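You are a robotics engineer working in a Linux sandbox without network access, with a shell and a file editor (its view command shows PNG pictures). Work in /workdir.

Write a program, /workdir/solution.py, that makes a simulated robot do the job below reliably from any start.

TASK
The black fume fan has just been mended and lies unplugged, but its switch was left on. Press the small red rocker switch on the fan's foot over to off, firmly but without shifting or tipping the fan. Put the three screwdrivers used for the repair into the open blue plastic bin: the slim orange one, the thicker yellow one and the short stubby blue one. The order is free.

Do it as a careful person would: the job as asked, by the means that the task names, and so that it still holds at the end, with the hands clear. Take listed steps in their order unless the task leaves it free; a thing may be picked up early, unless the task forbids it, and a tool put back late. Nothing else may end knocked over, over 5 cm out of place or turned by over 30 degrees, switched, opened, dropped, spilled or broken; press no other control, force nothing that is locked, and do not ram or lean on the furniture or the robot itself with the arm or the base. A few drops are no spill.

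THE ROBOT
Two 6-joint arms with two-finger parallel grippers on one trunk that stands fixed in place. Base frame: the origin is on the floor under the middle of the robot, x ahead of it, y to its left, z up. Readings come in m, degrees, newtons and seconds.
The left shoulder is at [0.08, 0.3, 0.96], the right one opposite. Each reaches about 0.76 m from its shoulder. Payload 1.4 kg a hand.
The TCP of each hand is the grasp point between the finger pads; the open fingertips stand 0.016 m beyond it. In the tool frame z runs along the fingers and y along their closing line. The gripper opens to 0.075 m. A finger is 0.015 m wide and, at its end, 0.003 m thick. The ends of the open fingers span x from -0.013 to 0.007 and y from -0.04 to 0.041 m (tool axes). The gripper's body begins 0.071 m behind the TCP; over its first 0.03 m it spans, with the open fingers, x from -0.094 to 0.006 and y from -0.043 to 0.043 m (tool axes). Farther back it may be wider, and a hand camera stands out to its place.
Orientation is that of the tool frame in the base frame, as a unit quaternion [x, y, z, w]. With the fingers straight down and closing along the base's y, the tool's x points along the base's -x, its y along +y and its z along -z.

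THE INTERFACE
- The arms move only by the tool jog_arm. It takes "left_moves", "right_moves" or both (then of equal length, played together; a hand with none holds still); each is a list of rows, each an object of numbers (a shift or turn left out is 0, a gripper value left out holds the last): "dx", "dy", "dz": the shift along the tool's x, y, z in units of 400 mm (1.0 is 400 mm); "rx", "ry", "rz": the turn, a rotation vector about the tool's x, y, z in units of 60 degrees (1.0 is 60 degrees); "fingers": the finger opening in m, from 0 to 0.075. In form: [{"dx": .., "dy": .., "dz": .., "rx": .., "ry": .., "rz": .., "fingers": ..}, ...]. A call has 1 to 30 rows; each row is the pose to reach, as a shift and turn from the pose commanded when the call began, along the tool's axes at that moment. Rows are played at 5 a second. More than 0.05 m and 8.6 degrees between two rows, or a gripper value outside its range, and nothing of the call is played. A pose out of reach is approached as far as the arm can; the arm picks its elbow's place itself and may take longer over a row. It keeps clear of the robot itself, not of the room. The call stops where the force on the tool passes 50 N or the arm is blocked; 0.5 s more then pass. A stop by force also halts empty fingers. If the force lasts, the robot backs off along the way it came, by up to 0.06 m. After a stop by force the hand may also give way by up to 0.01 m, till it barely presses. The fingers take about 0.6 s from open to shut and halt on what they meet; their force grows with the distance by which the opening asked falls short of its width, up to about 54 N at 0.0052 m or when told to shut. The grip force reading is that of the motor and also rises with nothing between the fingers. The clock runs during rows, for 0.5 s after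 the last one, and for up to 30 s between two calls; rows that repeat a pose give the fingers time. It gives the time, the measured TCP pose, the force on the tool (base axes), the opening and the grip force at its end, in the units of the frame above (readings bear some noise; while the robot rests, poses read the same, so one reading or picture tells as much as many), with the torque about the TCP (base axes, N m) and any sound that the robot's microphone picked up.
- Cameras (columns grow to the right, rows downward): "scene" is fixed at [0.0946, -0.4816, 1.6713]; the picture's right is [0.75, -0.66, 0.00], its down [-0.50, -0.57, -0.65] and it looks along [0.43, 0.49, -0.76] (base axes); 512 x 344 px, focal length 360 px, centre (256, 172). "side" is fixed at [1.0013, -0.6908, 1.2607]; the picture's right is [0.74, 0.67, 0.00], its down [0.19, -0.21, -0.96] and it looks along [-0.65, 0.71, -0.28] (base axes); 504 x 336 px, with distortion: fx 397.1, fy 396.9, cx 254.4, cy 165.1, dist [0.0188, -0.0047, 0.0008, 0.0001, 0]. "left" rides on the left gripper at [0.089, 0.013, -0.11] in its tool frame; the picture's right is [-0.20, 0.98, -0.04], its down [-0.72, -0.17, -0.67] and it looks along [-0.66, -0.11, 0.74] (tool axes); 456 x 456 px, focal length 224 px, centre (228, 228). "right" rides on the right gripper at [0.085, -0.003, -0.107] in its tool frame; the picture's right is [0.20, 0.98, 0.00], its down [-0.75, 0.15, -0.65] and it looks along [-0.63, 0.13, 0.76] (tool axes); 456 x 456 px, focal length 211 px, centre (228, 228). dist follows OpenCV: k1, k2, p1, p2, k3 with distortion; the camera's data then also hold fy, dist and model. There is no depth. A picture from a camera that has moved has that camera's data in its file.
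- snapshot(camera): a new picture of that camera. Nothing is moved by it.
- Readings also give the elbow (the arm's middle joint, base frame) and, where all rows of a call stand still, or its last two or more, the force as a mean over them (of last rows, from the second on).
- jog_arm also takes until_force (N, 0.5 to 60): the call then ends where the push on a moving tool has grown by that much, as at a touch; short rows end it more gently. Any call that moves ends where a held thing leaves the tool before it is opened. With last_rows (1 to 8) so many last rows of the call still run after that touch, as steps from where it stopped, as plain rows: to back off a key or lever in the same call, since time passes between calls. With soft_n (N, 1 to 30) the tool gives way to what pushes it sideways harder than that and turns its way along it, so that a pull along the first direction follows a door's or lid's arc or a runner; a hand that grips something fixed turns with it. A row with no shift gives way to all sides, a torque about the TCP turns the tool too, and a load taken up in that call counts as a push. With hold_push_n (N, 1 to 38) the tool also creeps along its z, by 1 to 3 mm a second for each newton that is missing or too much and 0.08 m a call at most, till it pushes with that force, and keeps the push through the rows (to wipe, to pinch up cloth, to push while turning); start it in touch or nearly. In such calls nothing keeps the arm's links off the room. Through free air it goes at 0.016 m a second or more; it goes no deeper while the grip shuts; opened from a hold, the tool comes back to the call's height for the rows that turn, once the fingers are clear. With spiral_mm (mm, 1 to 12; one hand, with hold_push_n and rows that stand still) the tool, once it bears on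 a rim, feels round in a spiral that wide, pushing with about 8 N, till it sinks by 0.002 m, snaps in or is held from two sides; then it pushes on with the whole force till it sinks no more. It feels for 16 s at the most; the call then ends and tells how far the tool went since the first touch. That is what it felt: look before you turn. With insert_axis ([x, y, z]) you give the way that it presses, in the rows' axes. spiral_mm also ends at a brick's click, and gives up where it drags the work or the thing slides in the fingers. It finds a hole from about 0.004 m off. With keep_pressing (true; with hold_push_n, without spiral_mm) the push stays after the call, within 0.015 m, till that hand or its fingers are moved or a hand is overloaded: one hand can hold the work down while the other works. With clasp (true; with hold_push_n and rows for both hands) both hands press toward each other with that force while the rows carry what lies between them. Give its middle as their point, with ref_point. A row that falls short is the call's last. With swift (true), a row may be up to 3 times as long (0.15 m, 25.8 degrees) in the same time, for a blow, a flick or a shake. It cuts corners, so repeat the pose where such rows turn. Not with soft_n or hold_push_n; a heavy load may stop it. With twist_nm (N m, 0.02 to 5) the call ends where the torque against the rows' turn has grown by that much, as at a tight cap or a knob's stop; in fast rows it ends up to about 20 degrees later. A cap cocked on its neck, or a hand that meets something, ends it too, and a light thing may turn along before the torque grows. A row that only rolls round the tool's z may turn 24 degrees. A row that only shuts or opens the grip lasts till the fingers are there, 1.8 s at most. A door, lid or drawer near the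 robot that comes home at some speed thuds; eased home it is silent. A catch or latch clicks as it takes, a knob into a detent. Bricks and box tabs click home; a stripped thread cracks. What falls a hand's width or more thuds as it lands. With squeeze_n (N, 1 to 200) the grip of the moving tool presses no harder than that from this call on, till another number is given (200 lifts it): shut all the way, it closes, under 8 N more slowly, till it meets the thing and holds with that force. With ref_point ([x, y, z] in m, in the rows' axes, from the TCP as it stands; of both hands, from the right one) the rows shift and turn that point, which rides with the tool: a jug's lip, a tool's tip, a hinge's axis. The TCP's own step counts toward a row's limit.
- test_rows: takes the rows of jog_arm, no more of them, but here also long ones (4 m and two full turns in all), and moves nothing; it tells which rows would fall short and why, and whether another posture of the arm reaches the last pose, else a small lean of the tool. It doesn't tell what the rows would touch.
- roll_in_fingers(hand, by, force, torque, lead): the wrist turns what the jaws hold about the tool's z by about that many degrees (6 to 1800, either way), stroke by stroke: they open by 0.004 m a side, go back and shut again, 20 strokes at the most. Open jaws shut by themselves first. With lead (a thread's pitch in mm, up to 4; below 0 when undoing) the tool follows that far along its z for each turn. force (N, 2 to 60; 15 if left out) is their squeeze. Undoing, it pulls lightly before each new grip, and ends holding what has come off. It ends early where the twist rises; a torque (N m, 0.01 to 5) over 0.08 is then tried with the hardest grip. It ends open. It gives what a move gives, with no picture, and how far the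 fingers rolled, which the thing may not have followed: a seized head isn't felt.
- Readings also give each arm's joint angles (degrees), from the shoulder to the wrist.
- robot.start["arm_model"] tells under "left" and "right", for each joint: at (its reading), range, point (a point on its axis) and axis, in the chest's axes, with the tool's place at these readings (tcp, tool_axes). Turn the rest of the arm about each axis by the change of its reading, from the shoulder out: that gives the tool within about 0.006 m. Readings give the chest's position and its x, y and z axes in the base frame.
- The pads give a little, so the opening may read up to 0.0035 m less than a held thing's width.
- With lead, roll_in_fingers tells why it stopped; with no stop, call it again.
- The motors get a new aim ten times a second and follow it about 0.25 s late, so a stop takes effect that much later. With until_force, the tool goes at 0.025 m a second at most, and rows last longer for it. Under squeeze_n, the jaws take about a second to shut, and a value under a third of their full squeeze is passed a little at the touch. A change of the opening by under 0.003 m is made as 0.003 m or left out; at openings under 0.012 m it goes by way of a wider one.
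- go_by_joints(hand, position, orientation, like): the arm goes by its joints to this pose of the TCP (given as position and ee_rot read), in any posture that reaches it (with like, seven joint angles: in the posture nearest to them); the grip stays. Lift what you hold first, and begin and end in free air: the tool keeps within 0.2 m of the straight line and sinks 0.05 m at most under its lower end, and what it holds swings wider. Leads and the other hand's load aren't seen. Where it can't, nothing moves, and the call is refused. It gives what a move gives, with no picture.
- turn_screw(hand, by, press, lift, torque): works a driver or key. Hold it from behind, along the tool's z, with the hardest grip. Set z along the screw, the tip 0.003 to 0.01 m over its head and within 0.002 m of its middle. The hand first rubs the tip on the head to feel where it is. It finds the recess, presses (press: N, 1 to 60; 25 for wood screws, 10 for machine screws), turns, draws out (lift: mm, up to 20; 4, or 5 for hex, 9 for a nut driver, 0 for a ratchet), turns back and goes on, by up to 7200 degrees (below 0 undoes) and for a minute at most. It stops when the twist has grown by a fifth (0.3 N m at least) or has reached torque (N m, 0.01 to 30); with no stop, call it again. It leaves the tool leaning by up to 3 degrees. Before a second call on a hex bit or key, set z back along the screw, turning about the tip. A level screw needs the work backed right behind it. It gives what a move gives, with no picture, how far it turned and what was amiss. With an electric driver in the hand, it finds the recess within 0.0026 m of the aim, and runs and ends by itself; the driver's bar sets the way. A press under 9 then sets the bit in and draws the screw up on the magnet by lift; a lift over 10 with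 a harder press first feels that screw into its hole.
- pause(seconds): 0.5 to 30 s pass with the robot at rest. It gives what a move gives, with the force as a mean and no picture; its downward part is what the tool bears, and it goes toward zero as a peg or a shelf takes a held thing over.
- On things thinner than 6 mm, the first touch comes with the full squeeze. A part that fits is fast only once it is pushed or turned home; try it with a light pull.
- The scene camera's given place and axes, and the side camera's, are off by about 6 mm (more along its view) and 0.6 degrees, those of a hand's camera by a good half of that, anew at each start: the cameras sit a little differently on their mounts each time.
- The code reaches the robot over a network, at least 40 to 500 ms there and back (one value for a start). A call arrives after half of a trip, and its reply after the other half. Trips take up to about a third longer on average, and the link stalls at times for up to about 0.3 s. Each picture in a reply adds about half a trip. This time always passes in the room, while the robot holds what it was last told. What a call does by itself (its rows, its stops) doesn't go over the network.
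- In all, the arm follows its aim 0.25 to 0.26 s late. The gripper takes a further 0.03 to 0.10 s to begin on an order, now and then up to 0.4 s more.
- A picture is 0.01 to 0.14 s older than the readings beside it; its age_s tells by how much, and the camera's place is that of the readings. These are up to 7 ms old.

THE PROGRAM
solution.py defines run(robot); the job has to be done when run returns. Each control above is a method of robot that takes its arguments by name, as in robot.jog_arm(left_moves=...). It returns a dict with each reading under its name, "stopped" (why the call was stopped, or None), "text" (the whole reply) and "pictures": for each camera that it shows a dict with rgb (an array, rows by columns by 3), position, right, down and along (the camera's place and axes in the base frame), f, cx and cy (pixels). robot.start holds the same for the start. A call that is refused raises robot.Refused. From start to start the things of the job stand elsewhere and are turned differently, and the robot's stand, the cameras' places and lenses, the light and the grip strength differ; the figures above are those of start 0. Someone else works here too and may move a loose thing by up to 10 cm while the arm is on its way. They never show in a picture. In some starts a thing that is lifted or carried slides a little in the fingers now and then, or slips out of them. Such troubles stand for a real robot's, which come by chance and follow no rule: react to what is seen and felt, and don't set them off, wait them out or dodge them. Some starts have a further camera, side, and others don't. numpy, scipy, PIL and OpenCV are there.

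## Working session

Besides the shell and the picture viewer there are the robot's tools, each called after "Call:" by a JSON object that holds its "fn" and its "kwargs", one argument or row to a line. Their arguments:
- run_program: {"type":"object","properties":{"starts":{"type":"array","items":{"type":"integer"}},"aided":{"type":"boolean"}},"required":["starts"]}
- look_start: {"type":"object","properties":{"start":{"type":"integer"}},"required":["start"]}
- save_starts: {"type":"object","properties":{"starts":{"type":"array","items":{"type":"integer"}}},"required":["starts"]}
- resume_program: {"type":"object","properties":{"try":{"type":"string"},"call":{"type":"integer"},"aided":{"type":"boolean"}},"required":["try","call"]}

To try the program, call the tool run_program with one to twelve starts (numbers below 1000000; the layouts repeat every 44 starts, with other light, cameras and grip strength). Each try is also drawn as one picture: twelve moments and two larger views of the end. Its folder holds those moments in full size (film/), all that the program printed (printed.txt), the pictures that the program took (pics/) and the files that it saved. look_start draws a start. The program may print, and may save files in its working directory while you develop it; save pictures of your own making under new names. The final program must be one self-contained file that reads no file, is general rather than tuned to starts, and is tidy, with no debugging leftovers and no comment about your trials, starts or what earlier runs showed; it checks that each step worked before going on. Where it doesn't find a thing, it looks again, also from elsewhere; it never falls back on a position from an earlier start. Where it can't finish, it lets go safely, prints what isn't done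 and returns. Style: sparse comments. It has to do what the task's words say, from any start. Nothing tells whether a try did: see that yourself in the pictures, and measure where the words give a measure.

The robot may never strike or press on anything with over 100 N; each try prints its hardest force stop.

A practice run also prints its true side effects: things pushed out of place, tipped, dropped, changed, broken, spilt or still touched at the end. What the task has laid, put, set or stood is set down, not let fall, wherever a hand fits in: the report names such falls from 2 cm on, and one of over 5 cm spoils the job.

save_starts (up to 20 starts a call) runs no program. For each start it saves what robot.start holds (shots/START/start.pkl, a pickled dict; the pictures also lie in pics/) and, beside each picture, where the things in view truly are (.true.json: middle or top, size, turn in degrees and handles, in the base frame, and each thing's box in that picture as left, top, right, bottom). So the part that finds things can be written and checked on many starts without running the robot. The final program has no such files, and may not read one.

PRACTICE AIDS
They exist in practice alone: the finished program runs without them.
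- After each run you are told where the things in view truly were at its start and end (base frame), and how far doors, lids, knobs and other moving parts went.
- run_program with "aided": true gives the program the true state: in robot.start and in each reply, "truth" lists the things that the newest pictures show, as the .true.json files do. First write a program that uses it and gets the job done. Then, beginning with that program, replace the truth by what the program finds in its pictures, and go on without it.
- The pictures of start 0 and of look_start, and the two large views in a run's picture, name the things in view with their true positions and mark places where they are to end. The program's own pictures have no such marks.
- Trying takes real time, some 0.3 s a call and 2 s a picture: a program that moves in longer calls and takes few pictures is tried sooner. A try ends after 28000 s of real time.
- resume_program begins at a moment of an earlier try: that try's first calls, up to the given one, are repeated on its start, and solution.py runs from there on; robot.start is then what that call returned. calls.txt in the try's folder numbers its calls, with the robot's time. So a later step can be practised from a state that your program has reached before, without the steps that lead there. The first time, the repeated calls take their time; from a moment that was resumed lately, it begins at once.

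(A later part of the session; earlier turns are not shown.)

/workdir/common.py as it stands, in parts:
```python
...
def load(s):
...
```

Call:
{"fn": "run_program", "kwargs": {
  "starts": [38,39,40,41,42,43,313,587,774,1005],
  "aided": false
}}

```text
start 38: the program ran to its end; ended at 459 s after 199 calls; force stops 0; side effects: none; picture: runs/031_start38/film.png
truly, at the start (base frame, m): fume fan switch middle [0.546, 0.186, 0.755], turned to 12.0 degrees (shut -12.0, open 12.0); fume fan middle [0.575, 0.238, 0.801], turned -85.0 degrees; flat screwdriver middle [0.552, 0.011, 0.736], turned -13.0 degrees; knob bin middle [0.526, -0.223, 0.782], turned -101.0 degrees; stubby screwdriver middle [0.461, 0.098, 0.745], turned -114.0 degrees; cross-head screwdriver middle [0.624, -0.046, 0.742], turned 4.0 degrees; dome knob middle [0.47, -0.177, 0.741], turned -101.0 degrees; skirted knob middle [0.457, -0.213, 0.74], turned -54.0 degrees; barrel knob middle [0.448, -0.239, 0.739], turned -7.0 degrees; skirted knob middle [0.507, -0.187, 0.74], turned 40.0 degrees; dome knob middle [0.49, -0.247, 0.741], turned 134.0 degrees; barrel knob middle [0.504, -0.22, 0.739], turned 87.0 degrees; barrel knob middle [0.541, -0.195, 0.739], turned -179.0 degrees; dome knob middle [0.544, -0.224, 0.741], turned -132.0 degrees; fume fan plug middle [0.55, 0.364, 0.75], turned -85.0 degrees; skirted knob middle [0.536, -0.258, 0.74], turned -85.0 degrees
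truly, at the end (base frame, m): fume fan switch middle [0.547, 0.186, 0.755], turned to -12.0 degrees (shut -12.0, open 12.0); fume fan middle [0.575, 0.238, 0.801], turned -85.0 degrees; flat screwdriver middle [0.524, -0.191, 0.75], turned 2.0 degrees; knob bin middle [0.526, -0.223, 0.782], turned -101.0 degrees; stubby screwdriver middle [0.564, -0.247, 0.763], turned -113.0 degrees; cross-head screwdriver middle [0.532, -0.233, 0.761], turned 0.0 degrees; barrel knob middle [0.434, -0.242, 0.739], turned -8.0 degrees; dome knob middle [0.491, -0.252, 0.741], turned 134.0 degrees; fan rotor middle [0.575, 0.238, 0.808], turned to 0.0 degrees (shut 0.0, open 360.0)
truly, parts that move: fume fan switch turns from -12 (shut) to 12 (open) degrees: 12 at the start, -12 to 12 on the way, -12 at the end; fan rotor turns from 0 (shut) to 360 (open) degrees: 0 at the start, 0 to 0 on the way, 0 at the end

start 39: the program ran to its end; ended at 403 s after 183 calls; force stops 0; side effects: flat screwdriver was let fall 3 cm into its place; picture: runs/031_start39/film.png
truly, at the start (base frame, m): fume fan switch middle [0.632, 0.107, 0.876], turned to 12.0 degrees (shut -12.0, open 12.0); fume fan middle [0.668, 0.152, 0.924], turned -92.0 degrees; flat screwdriver middle [0.656, -0.105, 0.857], turned -4.0 degrees; knob bin middle [0.578, -0.381, 0.911], turned -99.0 degrees; stubby screwdriver middle [0.524, 0.051, 0.865], turned 175.0 degrees; cross-head screwdriver middle [0.69, -0.143, 0.864], turned -2.0 degrees; skirted knob middle [0.511, -0.373, 0.86], turned -52.0 degrees; dome knob middle [0.523, -0.335, 0.864], turned -99.0 degrees; barrel knob middle [0.502, -0.401, 0.86], turned -5.0 degrees; skirted knob middle [0.559, -0.343,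 0.86], turned 42.0 degrees; dome knob middle [0.543, -0.408, 0.864], turned 136.0 degrees; barrel knob middle [0.556, -0.378, 0.86], turned 89.0 degrees; barrel knob middle [0.592, -0.35, 0.86], turned -177.0 degrees; fume fan plug middle [0.69, 0.274, 0.87], turned -92.0 degrees; dome knob middle [0.595, -0.382, 0.864], turned -130.0 degrees; skirted knob middle [0.588, -0.417, 0.86], turned -83.0 degrees
truly, at the end (base frame, m): fume fan switch middle [0.632, 0.107, 0.876], turned to -12.0 degrees (shut -12.0, open 12.0); fume fan middle [0.668, 0.152, 0.924], turned -92.0 degrees; flat screwdriver middle [0.58, -0.37, 0.861], turned -14.0 degrees; knob bin middle [0.577, -0.381, 0.911], turned -99.0 degrees; stubby screwdriver middle [0.629, -0.356, 0.866], turned 177.0 degrees; cross-head screwdriver middle [0.576, -0.4, 0.867], turned -18.0 degrees; skirted knob middle [0.498, -0.324, 0.86], turned -63.0 degrees; barrel knob middle [0.497, -0.406, 0.86], turned -6.0 degrees; dome knob middle [0.523, -0.334, 0.864], turned -99.0 degrees; dome knob middle [0.542, -0.42, 0.864], turned 137.0 degrees; skirted knob middle [0.556, -0.324, 0.86], turned 48.0 degrees; barrel knob middle [0.57, -0.347, 0.86], turned 85.0 degrees; dome knob middle [0.595, -0.384, 0.864], turned -130.0 degrees; skirted knob middle [0.588, -0.417, 0.86], turned -83.0 degrees; barrel knob middle [0.595, -0.347, 0.86], turned -177.0 degrees
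truly, parts that move: fume fan switch turns from -12 (shut) to 12 (open) degrees: 12 at the start, -12 to 12 on the way, -12 at the end; fan rotor turns from 0 (shut) to 360 (open) degrees: -0 at the start, -0 to -0 on the way, -0 at the end

start 40: the program ran to its end; ended at 540 s after 255 calls; force stops 0; side effects: none; picture: runs/031_start40/film.png
truly, at the start (base frame, m): fume fan switch middle [0.468, 0.225, 0.881], turned to 12.0 degrees (shut -12.0, open 12.0); fume fan middle [0.517, 0.259, 0.929], turned -109.0 degrees; flat screwdriver middle [0.617, 0.001, 0.862], turned 23.0 degrees; knob bin middle [0.456, -0.304, 0.915], turned 36.0 degrees; stubby screwdriver middle [0.477, 0.074, 0.87], turned -105.0 degrees; cross-head screwdriver middle [0.639, -0.103, 0.869], turned -3.0 degrees; fan rotor middle [0.517, 0.259, 0.936], turned to -0.1 degrees (shut 0.0, open 360.0); barrel knob middle [0.423, -0.315, 0.866], turned -42.0 degrees; dome knob middle [0.444, -0.29, 0.868], turned 5.0 degrees; barrel knob middle [0.471, -0.321, 0.866], turned -136.0 degrees; skirted knob middle [0.5, -0.357, 0.866], turned 83.0 degrees; fume fan cord middle [0.617, 0.313, 0.902]; dome knob middle [0.502, -0.308, 0.868], turned -89.0 degrees; skirted knob middle [0.475, -0.269, 0.866], turned 52.0 degrees; barrel knob middle [0.527, -0.344, 0.866], turned 130.0 degrees; fume fan plug middle [0.651, 0.327, 0.875], turned -105.0 degrees
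truly, at the end (base frame, m): fume fan switch middle [0.469, 0.224, 0.881], turned to -12.0 degrees (shut -12.0, open 12.0); fume fan middle [0.517, 0.259, 0.929], turned -109.0 degrees; flat screwdriver middle [0.449, -0.306, 0.88], turned 128.0 degrees; knob bin middle [0.455, -0.304, 0.915], turned 37.0 degrees; stubby screwdriver middle [0.444, -0.265, 0.874], turned -56.0 degrees; cross-head screwdriver middle [0.474, -0.293, 0.883], turned -55.0 degrees; barrel knob middle [0.422, -0.316, 0.866], turned -41.0 degrees; dome knob middle [0.443, -0.29, 0.868], turned 6.0 degrees; fan rotor middle [0.517, 0.259, 0.936], turned to -0.1 degrees (shut 0.0, open 360.0); dome knob middle [0.501, -0.308, 0.868], turned -88.0 degrees; barrel knob middle [0.528, -0.341, 0.866], turned 132.0 degrees; fume fan cord middle [0.617, 0.313, 0.902]; fume fan plug middle [0.651, 0.327, 0.875], turned -105.0 degrees
truly, parts that move: fume fan switch turns from -12 (shut) to 12 (open) degrees: 12 at the start, -12 to 12 on the way, -12 at the end; fan rotor turns from 0 (shut) to 360 (open) degrees: -0.1 at the start, -0.1 to -0.1 on the way, -0.1 at the end

start 41: the program ran to its end; ended at 441 s after 196 calls; force stops 0; side effects: none; picture: runs/031_start41/film.png
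truly, at the start (base frame, m): fume fan switch middle [0.578, 0.09, 0.765], turned to 12.0 degrees (shut -12.0, open 12.0); fume fan middle [0.591, 0.149, 0.811], turned -69.0 degrees; flat screwdriver middle [0.708, -0.021, 0.747], turned 57.0 degrees; knob bin middle [0.529, -0.35, 0.794], turned 130.0 degrees; stubby screwdriver middle [0.512, -0.096, 0.756], turned -91.0 degrees; cross-head screwdriver middle [0.637, -0.141, 0.754], turned 0.0 degrees; skirted knob middle [0.495, -0.334, 0.751], turned 146.0 degrees; dome knob middle [0.532, -0.306, 0.753], turned 5.0 degrees; barrel knob middle [0.546, -0.335, 0.75], turned -42.0 degrees; barrel knob middle [0.564, -0.279, 0.75], turned -136.0 degrees; skirted knob middle [0.579, -0.303, 0.751], turned 177.0 degrees; skirted knob middle [0.57, -0.36, 0.751], turned -89.0 degrees; dome knob middle [0.6, -0.338, 0.753], turned 130.0 degrees; fume fan plug middle [0.628, 0.267, 0.761], turned -90.0 degrees; fume fan cord middle [0.641, 0.201, 0.781]; red test lead middle [0.761, -0.241, 0.78]
truly, at the end (base frame, m): fume fan switch middle [0.579, 0.091, 0.765], turned to -12.0 degrees (shut -12.0, open 12.0); fume fan middle [0.591, 0.149, 0.811], turned -69.0 degrees; flat screwdriver middle [0.549, -0.354, 0.751], turned -133.0 degrees; knob bin middle [0.529, -0.35, 0.794], turned 130.0 degrees; stubby screwdriver middle [0.499, -0.371, 0.765], turned 37.0 degrees; cross-head screwdriver middle [0.509, -0.333, 0.758], turned 21.0 degrees; skirted knob middle [0.499, -0.316, 0.751], turned 144.0 degrees; dome knob middle [0.517, -0.363, 0.753], turned 99.0 degrees; dome knob middle [0.531, -0.306, 0.753], turned 5.0 degrees; barrel knob middle [0.543, -0.381, 0.75], turned 52.0 degrees; barrel knob middle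 [0.543, -0.333, 0.75], turned -42.0 degrees
truly, parts that move: fume fan switch turns from -12 (shut) to 12 (open) degrees: 12 at the start, -12 to 12 on the way, -12 at the end; fan rotor turns from 0 (shut) to 360 (open) degrees: 0 at the start, 0 to 0 on the way, 0 at the end; range dial turns from 0 (shut) to 240 (open) degrees: 0 at the start, 0 to 0 on the way, 0 at the end; zero knob turns from -120 (shut) to 120 (open) degrees: -0 at the start, -0 to -0 on the way, -0 at the end

start 42: the program ran to its end; ended at 538 s after 217 calls; force stops 0; side effects: none; picture: runs/031_start42/film.png
truly, at the start (base frame, m): fume fan switch middle [0.531, 0.2, 0.892], turned to 12.0 degrees (shut -12.0, open 12.0); fume fan middle [0.552, 0.253, 0.938], turned -76.0 degrees; flat screwdriver middle [0.583, 0.028, 0.874], turned -175.0 degrees; knob bin middle [0.449, -0.179, 0.931], turned -177.0 degrees; stubby screwdriver middle [0.501, 0.093, 0.883], turned 154.0 degrees; cross-head screwdriver middle [0.6, -0.037, 0.882], turned -5.0 degrees; fan rotor middle [0.552, 0.253, 0.944], turned to -0.0 degrees (shut 0.0, open 360.0); skirted knob middle [0.415, -0.198, 0.878], turned -161.0 degrees; fume fan cord middle [0.602, 0.367, 0.904]; fume fan plug middle [0.623, 0.394, 0.887], turned -95.0 degrees; dome knob middle [0.415, -0.148, 0.88], turned 58.0 degrees; barrel knob middle [0.414, -0.103, 0.878], turned -83.0 degrees; roll of copper tape middle [0.722, 0.191, 0.893], turned -89.0 degrees; neck screw middle [0.813, 0.478, 0.869], turned 36.0 degrees
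truly, at the end (base frame, m): fume fan switch middle [0.531, 0.2, 0.892], turned to -12.0 degrees (shut -12.0, open 12.0); fume fan middle [0.552, 0.253, 0.938], turned -76.0 degrees; flat screwdriver middle [0.436, -0.181, 0.877], turned -91.0 degrees; knob bin middle [0.449, -0.179, 0.931], turned -177.0 degrees; stubby screwdriver middle [0.463, -0.219, 0.887], turned 100.0 degrees; cross-head screwdriver middle [0.496, -0.182, 0.887], turned 92.0 degrees; skirted knob middle [0.415, -0.198, 0.878], turned -161.0 degrees; dome knob middle [0.411, -0.149, 0.881], turned 60.0 degrees; barrel knob middle [0.405, -0.101, 0.878], turned -86.0 degrees; fume fan cord middle [0.602, 0.367, 0.904]; fume fan plug middle [0.623, 0.394, 0.887], turned -95.0 degrees
truly, parts that move: fume fan switch turns from -12 (shut) to 12 (open) degrees: 12 at the start, -12 to 12 on the way, -12 at the end; fan rotor turns from 0 (shut) to 360 (open) degrees: -0 at the start, -0 to -0 on the way, -0 at the end; range dial turns from 0 (shut) to 240 (open) degrees: 0 at the start, 0 to 0 on the way, 0 at the end

start 43: the program ran to its end; ended at 365 s after 172 calls; force stops 0; side effects: none; picture: runs/031_start43/film.png
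truly, at the start (base frame, m): fume fan switch middle [0.572, 0.158, 0.772], turned to 12.0 degrees (shut -12.0, open 12.0); fume fan middle [0.602, 0.208, 0.82], turned -85.0 degrees; flat screwdriver middle [0.666, -0.006, 0.752], turned 5.0 degrees; knob bin middle [0.535, -0.258, 0.8], turned -78.0 degrees; stubby screwdriver middle [0.531, 0.013, 0.762], turned -45.0 degrees; cross-head screwdriver middle [0.656, -0.093, 0.758], turned 5.0 degrees; barrel knob middle [0.467, -0.306, 0.755], turned 16.0 degrees; skirted knob middle [0.466, -0.277, 0.755], turned -31.0 degrees; dome knob middle [0.463, -0.236, 0.757], turned -78.0 degrees; dome knob middle [0.511, -0.297, 0.757], turned 157.0 degrees; barrel knob middle [0.512, -0.264, 0.755], turned 110.0 degrees; skirted knob middle [0.502, -0.23, 0.755], turned 63.0 degrees; barrel knob middle [0.538, -0.224, 0.755], turned -156.0 degrees; dome knob middle [0.553, -0.252, 0.757], turned -109.0 degrees; skirted knob middle [0.559, -0.289, 0.755], turned -62.0 degrees; fan rotor middle [0.602, 0.208, 0.827], turned to 0.0 degrees (shut 0.0, open 360.0)
truly, at the end (base frame, m): fume fan switch middle [0.572, 0.158, 0.772], turned to -12.0 degrees (shut -12.0, open 12.0); fume fan middle [0.602, 0.208, 0.82], turned -85.0 degrees; flat screwdriver middle [0.524, -0.234, 0.755], turned 25.0 degrees; knob bin middle [0.535, -0.258, 0.8], turned -78.0 degrees; stubby screwdriver middle [0.578, -0.239, 0.762], turned -172.0 degrees; cross-head screwdriver middle [0.544, -0.283, 0.763], turned -180.0 degrees; dome knob middle [0.463, -0.236, 0.757], turned -78.0 degrees; dome knob middle [0.511, -0.297, 0.757], turned 157.0 degrees; barrel knob middle [0.513, -0.264, 0.755], turned 110.0 degrees; skirted knob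 middle [0.533, -0.307, 0.755], turned -84.0 degrees; skirted knob middle [0.502, -0.221, 0.755], turned 64.0 degrees
truly, parts that move: fume fan switch turns from -12 (shut) to 12 (open) degrees: 12 at the start, -12 to 12 on the way, -12 at the end; fan rotor turns from 0 (shut) to 360 (open) degrees: 0 at the start, 0 to 0 on the way, 0 at the end; range dial turns from 0 (shut) to 240 (open) degrees: 0 at the start, 0 to 0 on the way, 0 at the end; zero knob turns from -120 (shut) to 120 (open) degrees: -0 at the start, -0 to -0 on the way, -0 at the end

start 313: the program ran to its end; ended at 593 s after 293 calls; force stops 1, the hardest at 50 N; side effects: none; picture: runs/031_start313/film.png
truly, at the start (base frame, m): fume fan switch middle [0.615, 0.118, 0.874], turned to 12.0 degrees (shut -12.0, open 12.0); fume fan middle [0.648, 0.163, 0.919], turned -90.0 degrees; flat screwdriver middle [0.671, -0.038, 0.857], turned 7.0 degrees; knob bin middle [0.562, -0.308, 0.908], turned -83.0 degrees; stubby screwdriver middle [0.53, -0.051, 0.866], turned -66.0 degrees; cross-head screwdriver middle [0.673, -0.139, 0.864], turned 0.0 degrees; skirted knob middle [0.496, -0.32, 0.86], turned -36.0 degrees; dome knob middle [0.498, -0.279, 0.863], turned -83.0 degrees; fume fan plug middle [0.651, 0.284, 0.867], turned -93.0 degrees; fan rotor middle [0.648, 0.163, 0.925], turned to -0.0 degrees (shut 0.0, open 360.0); fume fan cord middle [0.701, 0.228, 0.903]; roll of copper tape middle [0.789, 0.119, 0.876], turned -121.0 degrees
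truly, at the end (base frame, m): fume fan switch middle [0.62, 0.117, 0.874], turned to -12.0 degrees (shut -12.0, open 12.0); fume fan middle [0.651, 0.162, 0.919], turned -88.0 degrees; flat screwdriver middle [0.575, -0.321, 0.86], turned 3.0 degrees; knob bin middle [0.563, -0.309, 0.908], turned -83.0 degrees; stubby screwdriver middle [0.611, -0.282, 0.87], turned -172.0 degrees; cross-head screwdriver middle [0.58, -0.322, 0.875], turned 159.0 degrees; skirted knob middle [0.488, -0.299, 0.86], turned -54.0 degrees; dome knob middle [0.498, -0.278, 0.863], turned -84.0 degrees; dome knob middle [0.537, -0.358, 0.863], turned 153.0 degrees; barrel knob middle [0.54, -0.295, 0.859], turned 111.0 degrees; skirted knob middle [0.531, -0.26, 0.86], turned 63.0 degrees; barrel knob middle [0.567, -0.27, 0.859], turned -163.0 degrees; skirted knob middle [0.585, -0.349, 0.86], turned -68.0 degrees
truly, parts that move: fume fan switch turns from -12 (shut) to 12 (open) degrees: 12 at the start, -12 to 12 on the way, -12 at the end; fan rotor turns from 0 (shut) to 360 (open) degrees: -0 at the start, -0 to 0.3 on the way, 0.3 at the end; range dial turns from 0 (shut) to 240 (open) degrees: 0 at the start, 0 to 0 on the way, 0 at the end; zero knob turns from -120 (shut) to 120 (open) degrees: -0 at the start, -0 to -0 on the way, -0 at the end

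start 587: the program ran to its end; ended at 408 s after 194 calls; force stops 0; side effects: none; picture: runs/031_start587/film.png
truly, at the start (base frame, m): fume fan switch middle [0.606, 0.165, 0.844], turned to 12.0 degrees (shut -12.0, open 12.0); fume fan middle [0.636, 0.217, 0.893], turned -84.0 degrees; flat screwdriver middle [0.639, 0.032, 0.824], turned 22.0 degrees; knob bin middle [0.494, -0.272, 0.873], turned 160.0 degrees; stubby screwdriver middle [0.505, 0.077, 0.832], turned 110.0 degrees; cross-head screwdriver middle [0.642, -0.101, 0.831], turned -3.0 degrees; skirted knob middle [0.456, -0.276, 0.828], turned 176.0 degrees; dome knob middle [0.474, -0.231, 0.829], turned 35.0 degrees; dome knob middle [0.489, -0.29, 0.829], turned 129.0 degrees; barrel knob middle [0.501, -0.25, 0.827], turned -12.0 degrees; barrel knob middle [0.49, -0.19, 0.827], turned -106.0 degrees; barrel knob middle [0.521, -0.292, 0.827], turned 82.0 degrees; skirted knob middle [0.515, -0.204, 0.828], turned -153.0 degrees; fume fan plug middle [0.655, 0.329, 0.838], turned -93.0 degrees; fume fan cord middle [0.689, 0.26, 0.858]; roll of copper tape middle [0.76, 0.154, 0.84], turned -76.0 degrees
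truly, at the end (base frame, m): fume fan switch middle [0.607, 0.165, 0.844], turned to -12.0 degrees (shut -12.0, open 12.0); fume fan middle [0.636, 0.217, 0.893], turned -84.0 degrees; flat screwdriver middle [0.507, -0.278, 0.842], turned -108.0 degrees; knob bin middle [0.494, -0.272, 0.873], turned 160.0 degrees; stubby screwdriver middle [0.494, -0.313, 0.836], turned 65.0 degrees; cross-head screwdriver middle [0.479, -0.264, 0.835], turned 66.0 degrees; skirted knob middle [0.446, -0.264, 0.828], turned 175.0 degrees; dome knob middle [0.492, -0.288, 0.829], turned 130.0 degrees; dome knob middle [0.473, -0.231, 0.829], turned 35.0 degrees; barrel knob middle [0.498, -0.249, 0.827], turned -12.0 degrees; barrel knob middle [0.521, -0.293, 0.827], turned 82.0 degrees; barrel knob middle [0.487, -0.189, 0.827], turned -106.0 degrees; skirted knob middle [0.535, -0.259, 0.828], turned -59.0 degrees; skirted knob middle [0.508, -0.204, 0.828], turned -150.0 degrees; dome knob middle [0.553, -0.224, 0.829], turned 160.0 degrees; fan rotor middle [0.636, 0.217, 0.9], turned to -0.0 degrees (shut 0.0, open 360.0)
truly, parts that move: fume fan switch turns from -12 (shut) to 12 (open) degrees: 12 at the start, -12 to 12 on the way, -12 at the end; fan rotor turns from 0 (shut) to 360 (open) degrees: 0 at the start, 0 to 0 on the way, -0 at the end; range dial turns from 0 (shut) to 240 (open) degrees: 0 at the start, 0 to 0 on the way, 0 at the end

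start 774: the program ran to its end; ended at 426 s after 181 calls; force stops 0; side effects: none; picture: runs/031_start774/film.png
truly, at the start (base frame, m): fume fan switch middle [0.593, 0.065, 0.777], turned to 12.0 degrees (shut -12.0, open 12.0); fume fan middle [0.63, 0.11, 0.822], turned -95.0 degrees; flat screwdriver middle [0.66, -0.095, 0.76], turned -23.0 degrees; knob bin middle [0.452, -0.408, 0.806], turned -71.0 degrees; stubby screwdriver middle [0.504, 0.068, 0.768], turned 127.0 degrees; cross-head screwdriver middle [0.627, -0.19, 0.766], turned -5.0 degrees; skirted knob middle [0.419, -0.385, 0.762], turned 70.0 degrees; barrel knob middle [0.451, -0.376, 0.762], turned -149.0 degrees; dome knob middle [0.384, -0.394, 0.765], turned -71.0 degrees; dome knob middle [0.468, -0.401, 0.765], turned -102.0 degrees; barrel knob middle [0.432, -0.416, 0.762], turned 117.0 degrees; skirted knob middle [0.391, -0.433, 0.762], turned -24.0 degrees; dome knob middle [0.435, -0.447, 0.765], turned 164.0 degrees; skirted knob middle [0.478, -0.435, 0.762], turned -55.0 degrees; barrel knob middle [0.396, -0.46, 0.762], turned 23.0 degrees; fume fan plug middle [0.66, 0.229, 0.773], turned -96.0 degrees
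truly, at the end (base frame, m): fume fan switch middle [0.593, 0.065, 0.777], turned to -12.0 degrees (shut -12.0, open 12.0); fume fan middle [0.629, 0.11, 0.822], turned -96.0 degrees; flat screwdriver middle [0.444, -0.393, 0.778], turned 22.0 degrees; knob bin middle [0.452, -0.408, 0.806], turned -71.0 degrees; stubby screwdriver middle [0.49, -0.386, 0.772], turned -67.0 degrees; cross-head screwdriver middle [0.448, -0.436, 0.77], turned -179.0 degrees; dome knob middle [0.384, -0.393, 0.765], turned -71.0 degrees; skirted knob middle [0.392, -0.435, 0.762], turned -24.0 degrees; skirted knob middle [0.419, -0.385, 0.762], turned 70.0 degrees; barrel knob middle [0.396, -0.46, 0.762], turned 23.0 degrees; barrel knob middle [0.437, -0.423, 0.762], turned 116.0 degrees; barrel knob middle [0.451, -0.376, 0.762], turned -149.0 degrees; dome knob middle [0.435, -0.447, 0.765], turned 164.0 degrees; dome knob middle [0.466, -0.396, 0.765], turned -102.0 degrees; skirted knob middle [0.449, -0.462, 0.762], turned -42.0 degrees
truly, parts that move: fume fan switch turns from -12 (shut) to 12 (open) degrees: 12 at the start, -12 to 12 on the way, -12 at the end; fan rotor turns from 0 (shut) to 360 (open) degrees: -0 at the start, -0.1 to -0 on the way, -0.1 at the end; range dial turns from 0 (shut) to 240 (open) degrees: 0 at the start, 0 to 0 on the way, 0 at the end; zero knob turns from -120 (shut) to 120 (open) degrees: -0 at the start, -0 to -0 on the way, -0 at the end

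start 1005: the program ran to its end; ended at 447 s after 210 calls; force stops 0; side effects: none; picture: runs/031_start1005/film.png
truly, at the start (base frame, m): fume fan middle [0.617, 0.183, 0.89], turned -73.0 degrees; flat screwdriver middle [0.696, 0.023, 0.821], turned -28.0 degrees; knob bin middle [0.577, -0.375, 0.873], turned 165.0 degrees; stubby screwdriver middle [0.541, 0.045, 0.829], turned 94.0 degrees; cross-head screwdriver middle [0.657, -0.101, 0.828], turned -2.0 degrees; dome knob middle [0.553, -0.338, 0.828], turned 40.0 degrees; skirted knob middle [0.539, -0.382, 0.824], turned -179.0 degrees; barrel knob middle [0.564, -0.298, 0.824], turned -101.0 degrees; barrel knob middle [0.582, -0.354, 0.824], turned -7.0 degrees; skirted knob middle [0.591, -0.309, 0.824], turned -148.0 degrees; dome knob middle [0.575, -0.392, 0.828], turned 134.0 degrees; fan rotor middle [0.617, 0.183, 0.897], turned to -0.0 degrees (shut 0.0, open 360.0); fume fan plug middle [0.657, 0.295, 0.835], turned -91.0 degrees; fume fan cord middle [0.666, 0.243, 0.858]; red test lead middle [0.793, -0.197, 0.857]; roll of copper tape middle [0.777, 0.14, 0.839], turned -59.0 degrees
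truly, at the end (base frame, m): fume fan switch middle [0.598, 0.128, 0.841], turned to -12.0 degrees (shut -12.0, open 12.0); fume fan middle [0.617, 0.183, 0.89], turned -73.0 degrees; flat screwdriver middle [0.595, -0.371, 0.847], turned 107.0 degrees; knob bin middle [0.576, -0.375, 0.873], turned 165.0 degrees; stubby screwdriver middle [0.587, -0.416, 0.833], turned 77.0 degrees; cross-head screwdriver middle [0.616, -0.371, 0.843], turned -88.0 degrees; skirted knob middle [0.538, -0.381, 0.824], turned -179.0 degrees; dome knob middle [0.552, -0.338, 0.828], turned 40.0 degrees; barrel knob middle [0.562, -0.297, 0.824], turned -101.0 degrees; dome knob middle [0.574, -0.392, 0.828], turned 134.0 degrees; barrel knob middle [0.581, -0.354, 0.824], turned -7.0 degrees; skirted knob middle [0.582, -0.312, 0.824], turned -154.0 degrees; fan rotor middle [0.617, 0.183, 0.897], turned to 0.0 degrees (shut 0.0, open 360.0)
truly, parts that move: fan rotor turns from 0 (shut) to 360 (open) degrees: -0 at the start, -0 to -0 on the way, 0 at the end; fume fan switch turns from -12 (shut) to 12 (open) degrees: 12 at the start, -12 to 12 on the way, -12 at the end; range dial turns from 0 (shut) to 240 (open) degrees: 0 at the start, 0 to 0 on the way, 0 at the end
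```

```bash
cd /workdir && wc -c runs/031_start*/printed.txt | head -12; cat > endpics.py <<'EOF'
import cv2,glob,sys,numpy as np
ims=[]
for d in sorted(glob.glob(f'runs/{sys.argv[1]}_start*'),key=lambda d:int(d.split('start')[1])):
    im=cv2.imread(sorted(glob.glob(d+'/pics/*right.png'))[-1])[0:360,38:418].copy()
    cv2.putText(im,d.split('start')[1],(5,22),0,.7,(255,255,255),2); ims.append(im)
while len(ims)%5: ims.append(ims[0]*0)
cv2.imwrite('v/ends.png',np.vstack([np.hstack(ims[i:i+5]) for i in range(0,len(ims),5)]))
EOF
python endpics.py 031
```

```text
0 runs/031_start1005/printed.txt
0 runs/031_start313/printed.txt
0 runs/031_start38/printed.txt
0 runs/031_start39/printed.txt
0 runs/031_start40/printed.txt
0 runs/031_start41/printed.txt
0 runs/031_start42/printed.txt
0 runs/031_start43/printed.txt
0 runs/031_start587/printed.txt
0 runs/031_start774/printed.txt
0 total
```

View /workdir/v/ends.png

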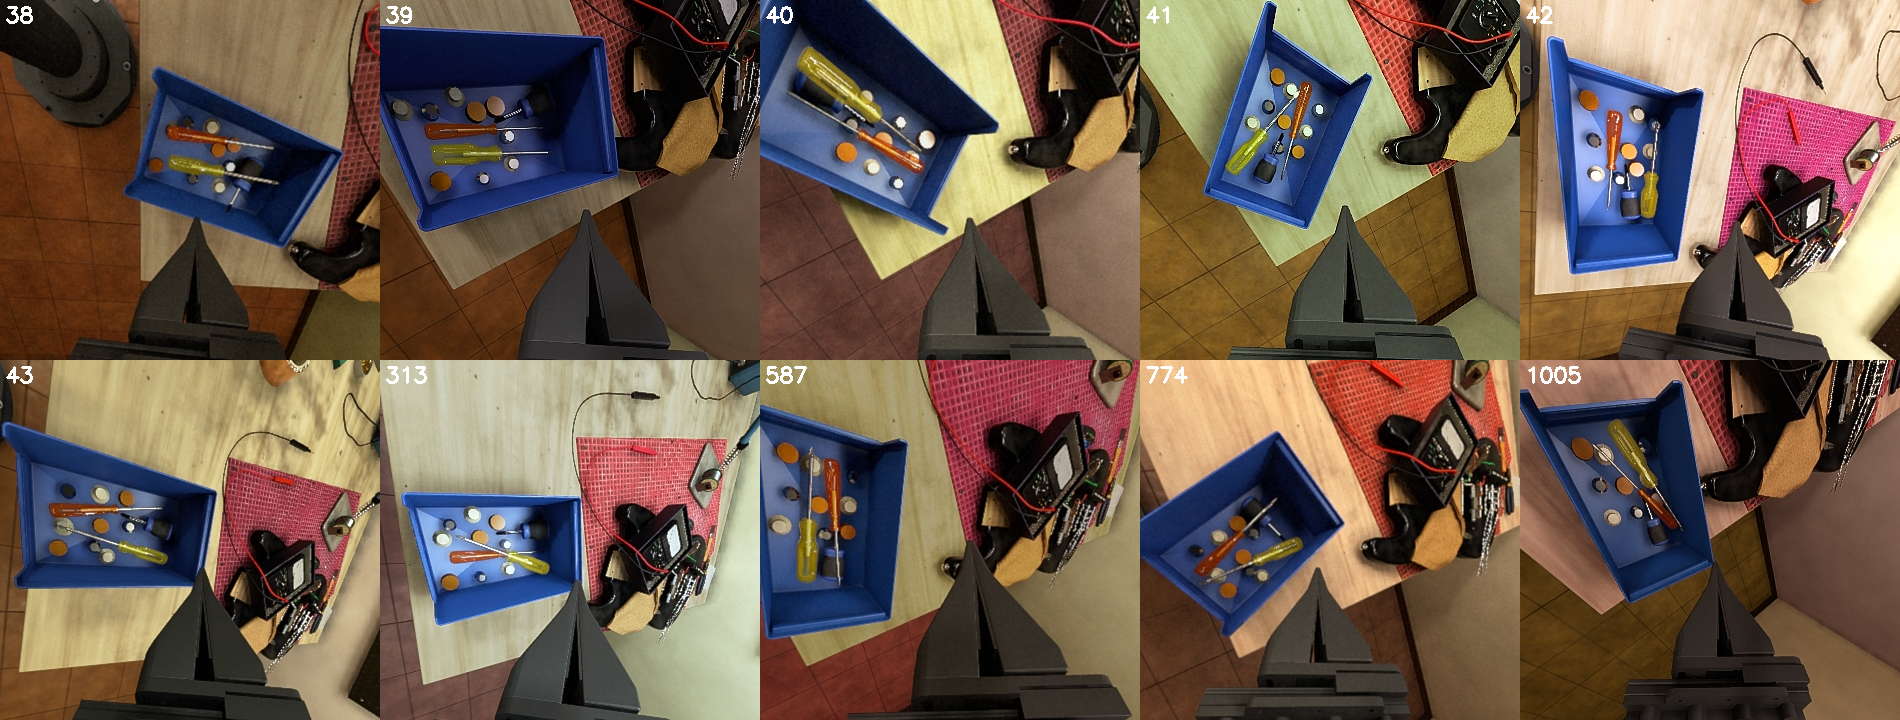

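```bash
cd /workdir && sed -n 1,18p src/b_views.py; sed -n 1,33p src/f_plan.py; sed -n 85,92p src/a_geometry.py; python - <<'EOF'
import json,glob,numpy as np
n=0
for f in sorted(glob.glob('shots/*/pics/*side*.true.json')+glob.glob('shots/*/pics/*left*.true.json')):
    j=json.load(open(f)); L=j if isinstance(j,list) else j.get('things',j)
    T={t['name']:t for t in L}
    if 'fume fan switch' in T and 'fume fan' in T:
        a,s=T['fume fan'],T['fume fan switch']
        if n==0: print({k:v for k,v in a.items() if k!='box'},{k:v for k,v in s.items() if k!='box'})
        y=np.radians(a['yaw']+90); d=np.array(s['centre'])-a['centre']
        n+=1
        if n<8: print(a['size'],np.round([d[0]*np.cos(y)+d[1]*np.sin(y),-d[0]*np.sin(y)+d[1]*np.cos(y),d[2]],3))
EOF
grep -n -i "stop" runs/031_start313/calls.txt | head
```

```text
# ---------------------------------------------------------------- the hand's shape

def hand_parts(opening):
    """Convex pieces of the gripper, as corner points in the tool frame."""
    finger = np.array([(x, y, z) for z, far, thick in ((0.016, -0.001, 0.003), (-0.046, -0.06, 0.022),
                                                       (-0.062, -0.066, 0.022))
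                       for x in (0.007, far) for y in (0, thick)])
    fingers = [(finger + (0, opening / 2, 0)) * (1, side, 1) for side in (1, -1)]
    plate = grid((-0.094, 0.006), (-0.043, 0.043), (-0.06, -0.085))
    motor = np.vstack([level(np.arange(8) * np.pi / 4) * 0.033 + (-0.044, 0, z) for z in (-0.085, -0.19)])
    return fingers + [plate, motor]


# ---------------------------------------------------------------- pictures

class View:


# ---------------------------------------------------------------- planning

FINGERTIP = np.array([0.003, 0, 0.016])
FINGER = wire([(0.007, 0.003, 0.016), (-0.001, 0.003, 0.016), (-0.028, 0.008, -0.013), (-0.062, 0.022, -0.048),
               (0.007, 0.022, -0.048), (0.007, 0.008, -0.013)])
PLATE = np.vstack([wire(grid((-0.094, 0.006), (-0.044, 0.044), [-0.068])[[0, 1, 3, 2]]),
                   grid((-0.094, 0.006), (-0.044, 0, 0.044), [-0.088])])
HOVER, BIN_HOVER = 0.08, 0.145


def finger_spheres(p, R, opening):
    finger = FINGER + (0, opening / 2, 0)
    return carried(p, R, np.vstack([finger, finger * (1, -1, 1)])), np.zeros(2 * len(finger))


def body_spheres(arm, q):
    """The gripper's body, the camera on its stalk and the arm's links."""
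    elbow, wrist, p, R = arm.real.chain(q)
    motor = grid([-0.044], [0], (-0.11, -0.135, -0.166))
    stalk = np.linspace((0.015, 0, -0.11), arm.eye, 5)
    links = [wrist + share * (elbow - wrist) for share in (0, 0.2, 0.4, 0.6, 0.8, 1)]
    return joined([(carried(p, R, PLATE), np.zeros(len(PLATE))), (carried(p, R, motor), [0.034, 0.034, 0.04]),
                   (carried(p, R, stalk), [0.009] * 4 + [0.013]), (np.stack(links, -2), [0.04] * 6)])


def load_spheres(arm, q, opening):
    """The fingers and what they hold."""
    p, R = arm.real.pose(q)
    return joined([finger_spheres(p, R, opening)] + ([arm.held.carried(p, R).spheres()] if arm.held else []))




def tool_frame(heading, pitch=0.0, lean=0.0):
    """Fingers down with the camera behind them, then pitched forward and leant to the left."""
    return turn(2, heading) @ turn(0, lean) @ turn(1, np.pi - np.asarray(pitch))


def carried(p, R, points):
{'name': 'fume fan', 'centre': [0.563, 0.287, 0.913], 'size': [0.15, 0.097, 0.155], 'yaw': -85.0, 'tilt': 0, 'foot_top_z': [0.836, 0.99]} {'name': 'fume fan switch', 'centre': [0.531, 0.237, 0.863], 'handles': [[0.524, 0.236, 0.865], [0.537, 0.237, 0.868]], 'moves': 'turns', 'axis': [0.09, -1.0, 0.0], 'pivot': [0.532, 0.237, 0.861], 'now': 12.0, 'shut_open': [-12.0, 12.0]}
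[0.15, 0.097, 0.155] [-0.036 -0.047 -0.05 ]
[0.15, 0.097, 0.155] [-0.036 -0.047 -0.05 ]
[0.162, 0.097, 0.155] [-0.036 -0.051 -0.05 ]
[0.162, 0.097, 0.155] [-0.036 -0.051 -0.05 ]
[0.141, 0.099, 0.158] [-0.038 -0.044 -0.051]
[0.141, 0.099, 0.158] [-0.038 -0.044 -0.051]
[0.141, 0.093, 0.15] [-0.036 -0.044 -0.048]
```

```bash
cd /workdir && ls runs/030_start63/film runs/030_start63/pics; python - <<'EOF'
import cv2,glob
f=sorted(glob.glob('runs/030_start63/film/*'))
for x in f[-3:]: print(x,cv2.imread(x).shape)
EOF
```

```text
runs/030_start63/film:
00_0s.png
01_7s.png
02_14s.png
03_21s.png
04_34s.png
05_40s.png
06_40s.png
07_47s.png
08_52s.png
09_58s.png
10_58s.png
11_58s.png

runs/030_start63/pics:
048_left.json
048_left.png
049_scene.json
049_scene.png
runs/030_start63/film/09_58s.png (400, 640, 3)
runs/030_start63/film/10_58s.png (400, 640, 3)
runs/030_start63/film/11_58s.png (400, 640, 3)
```

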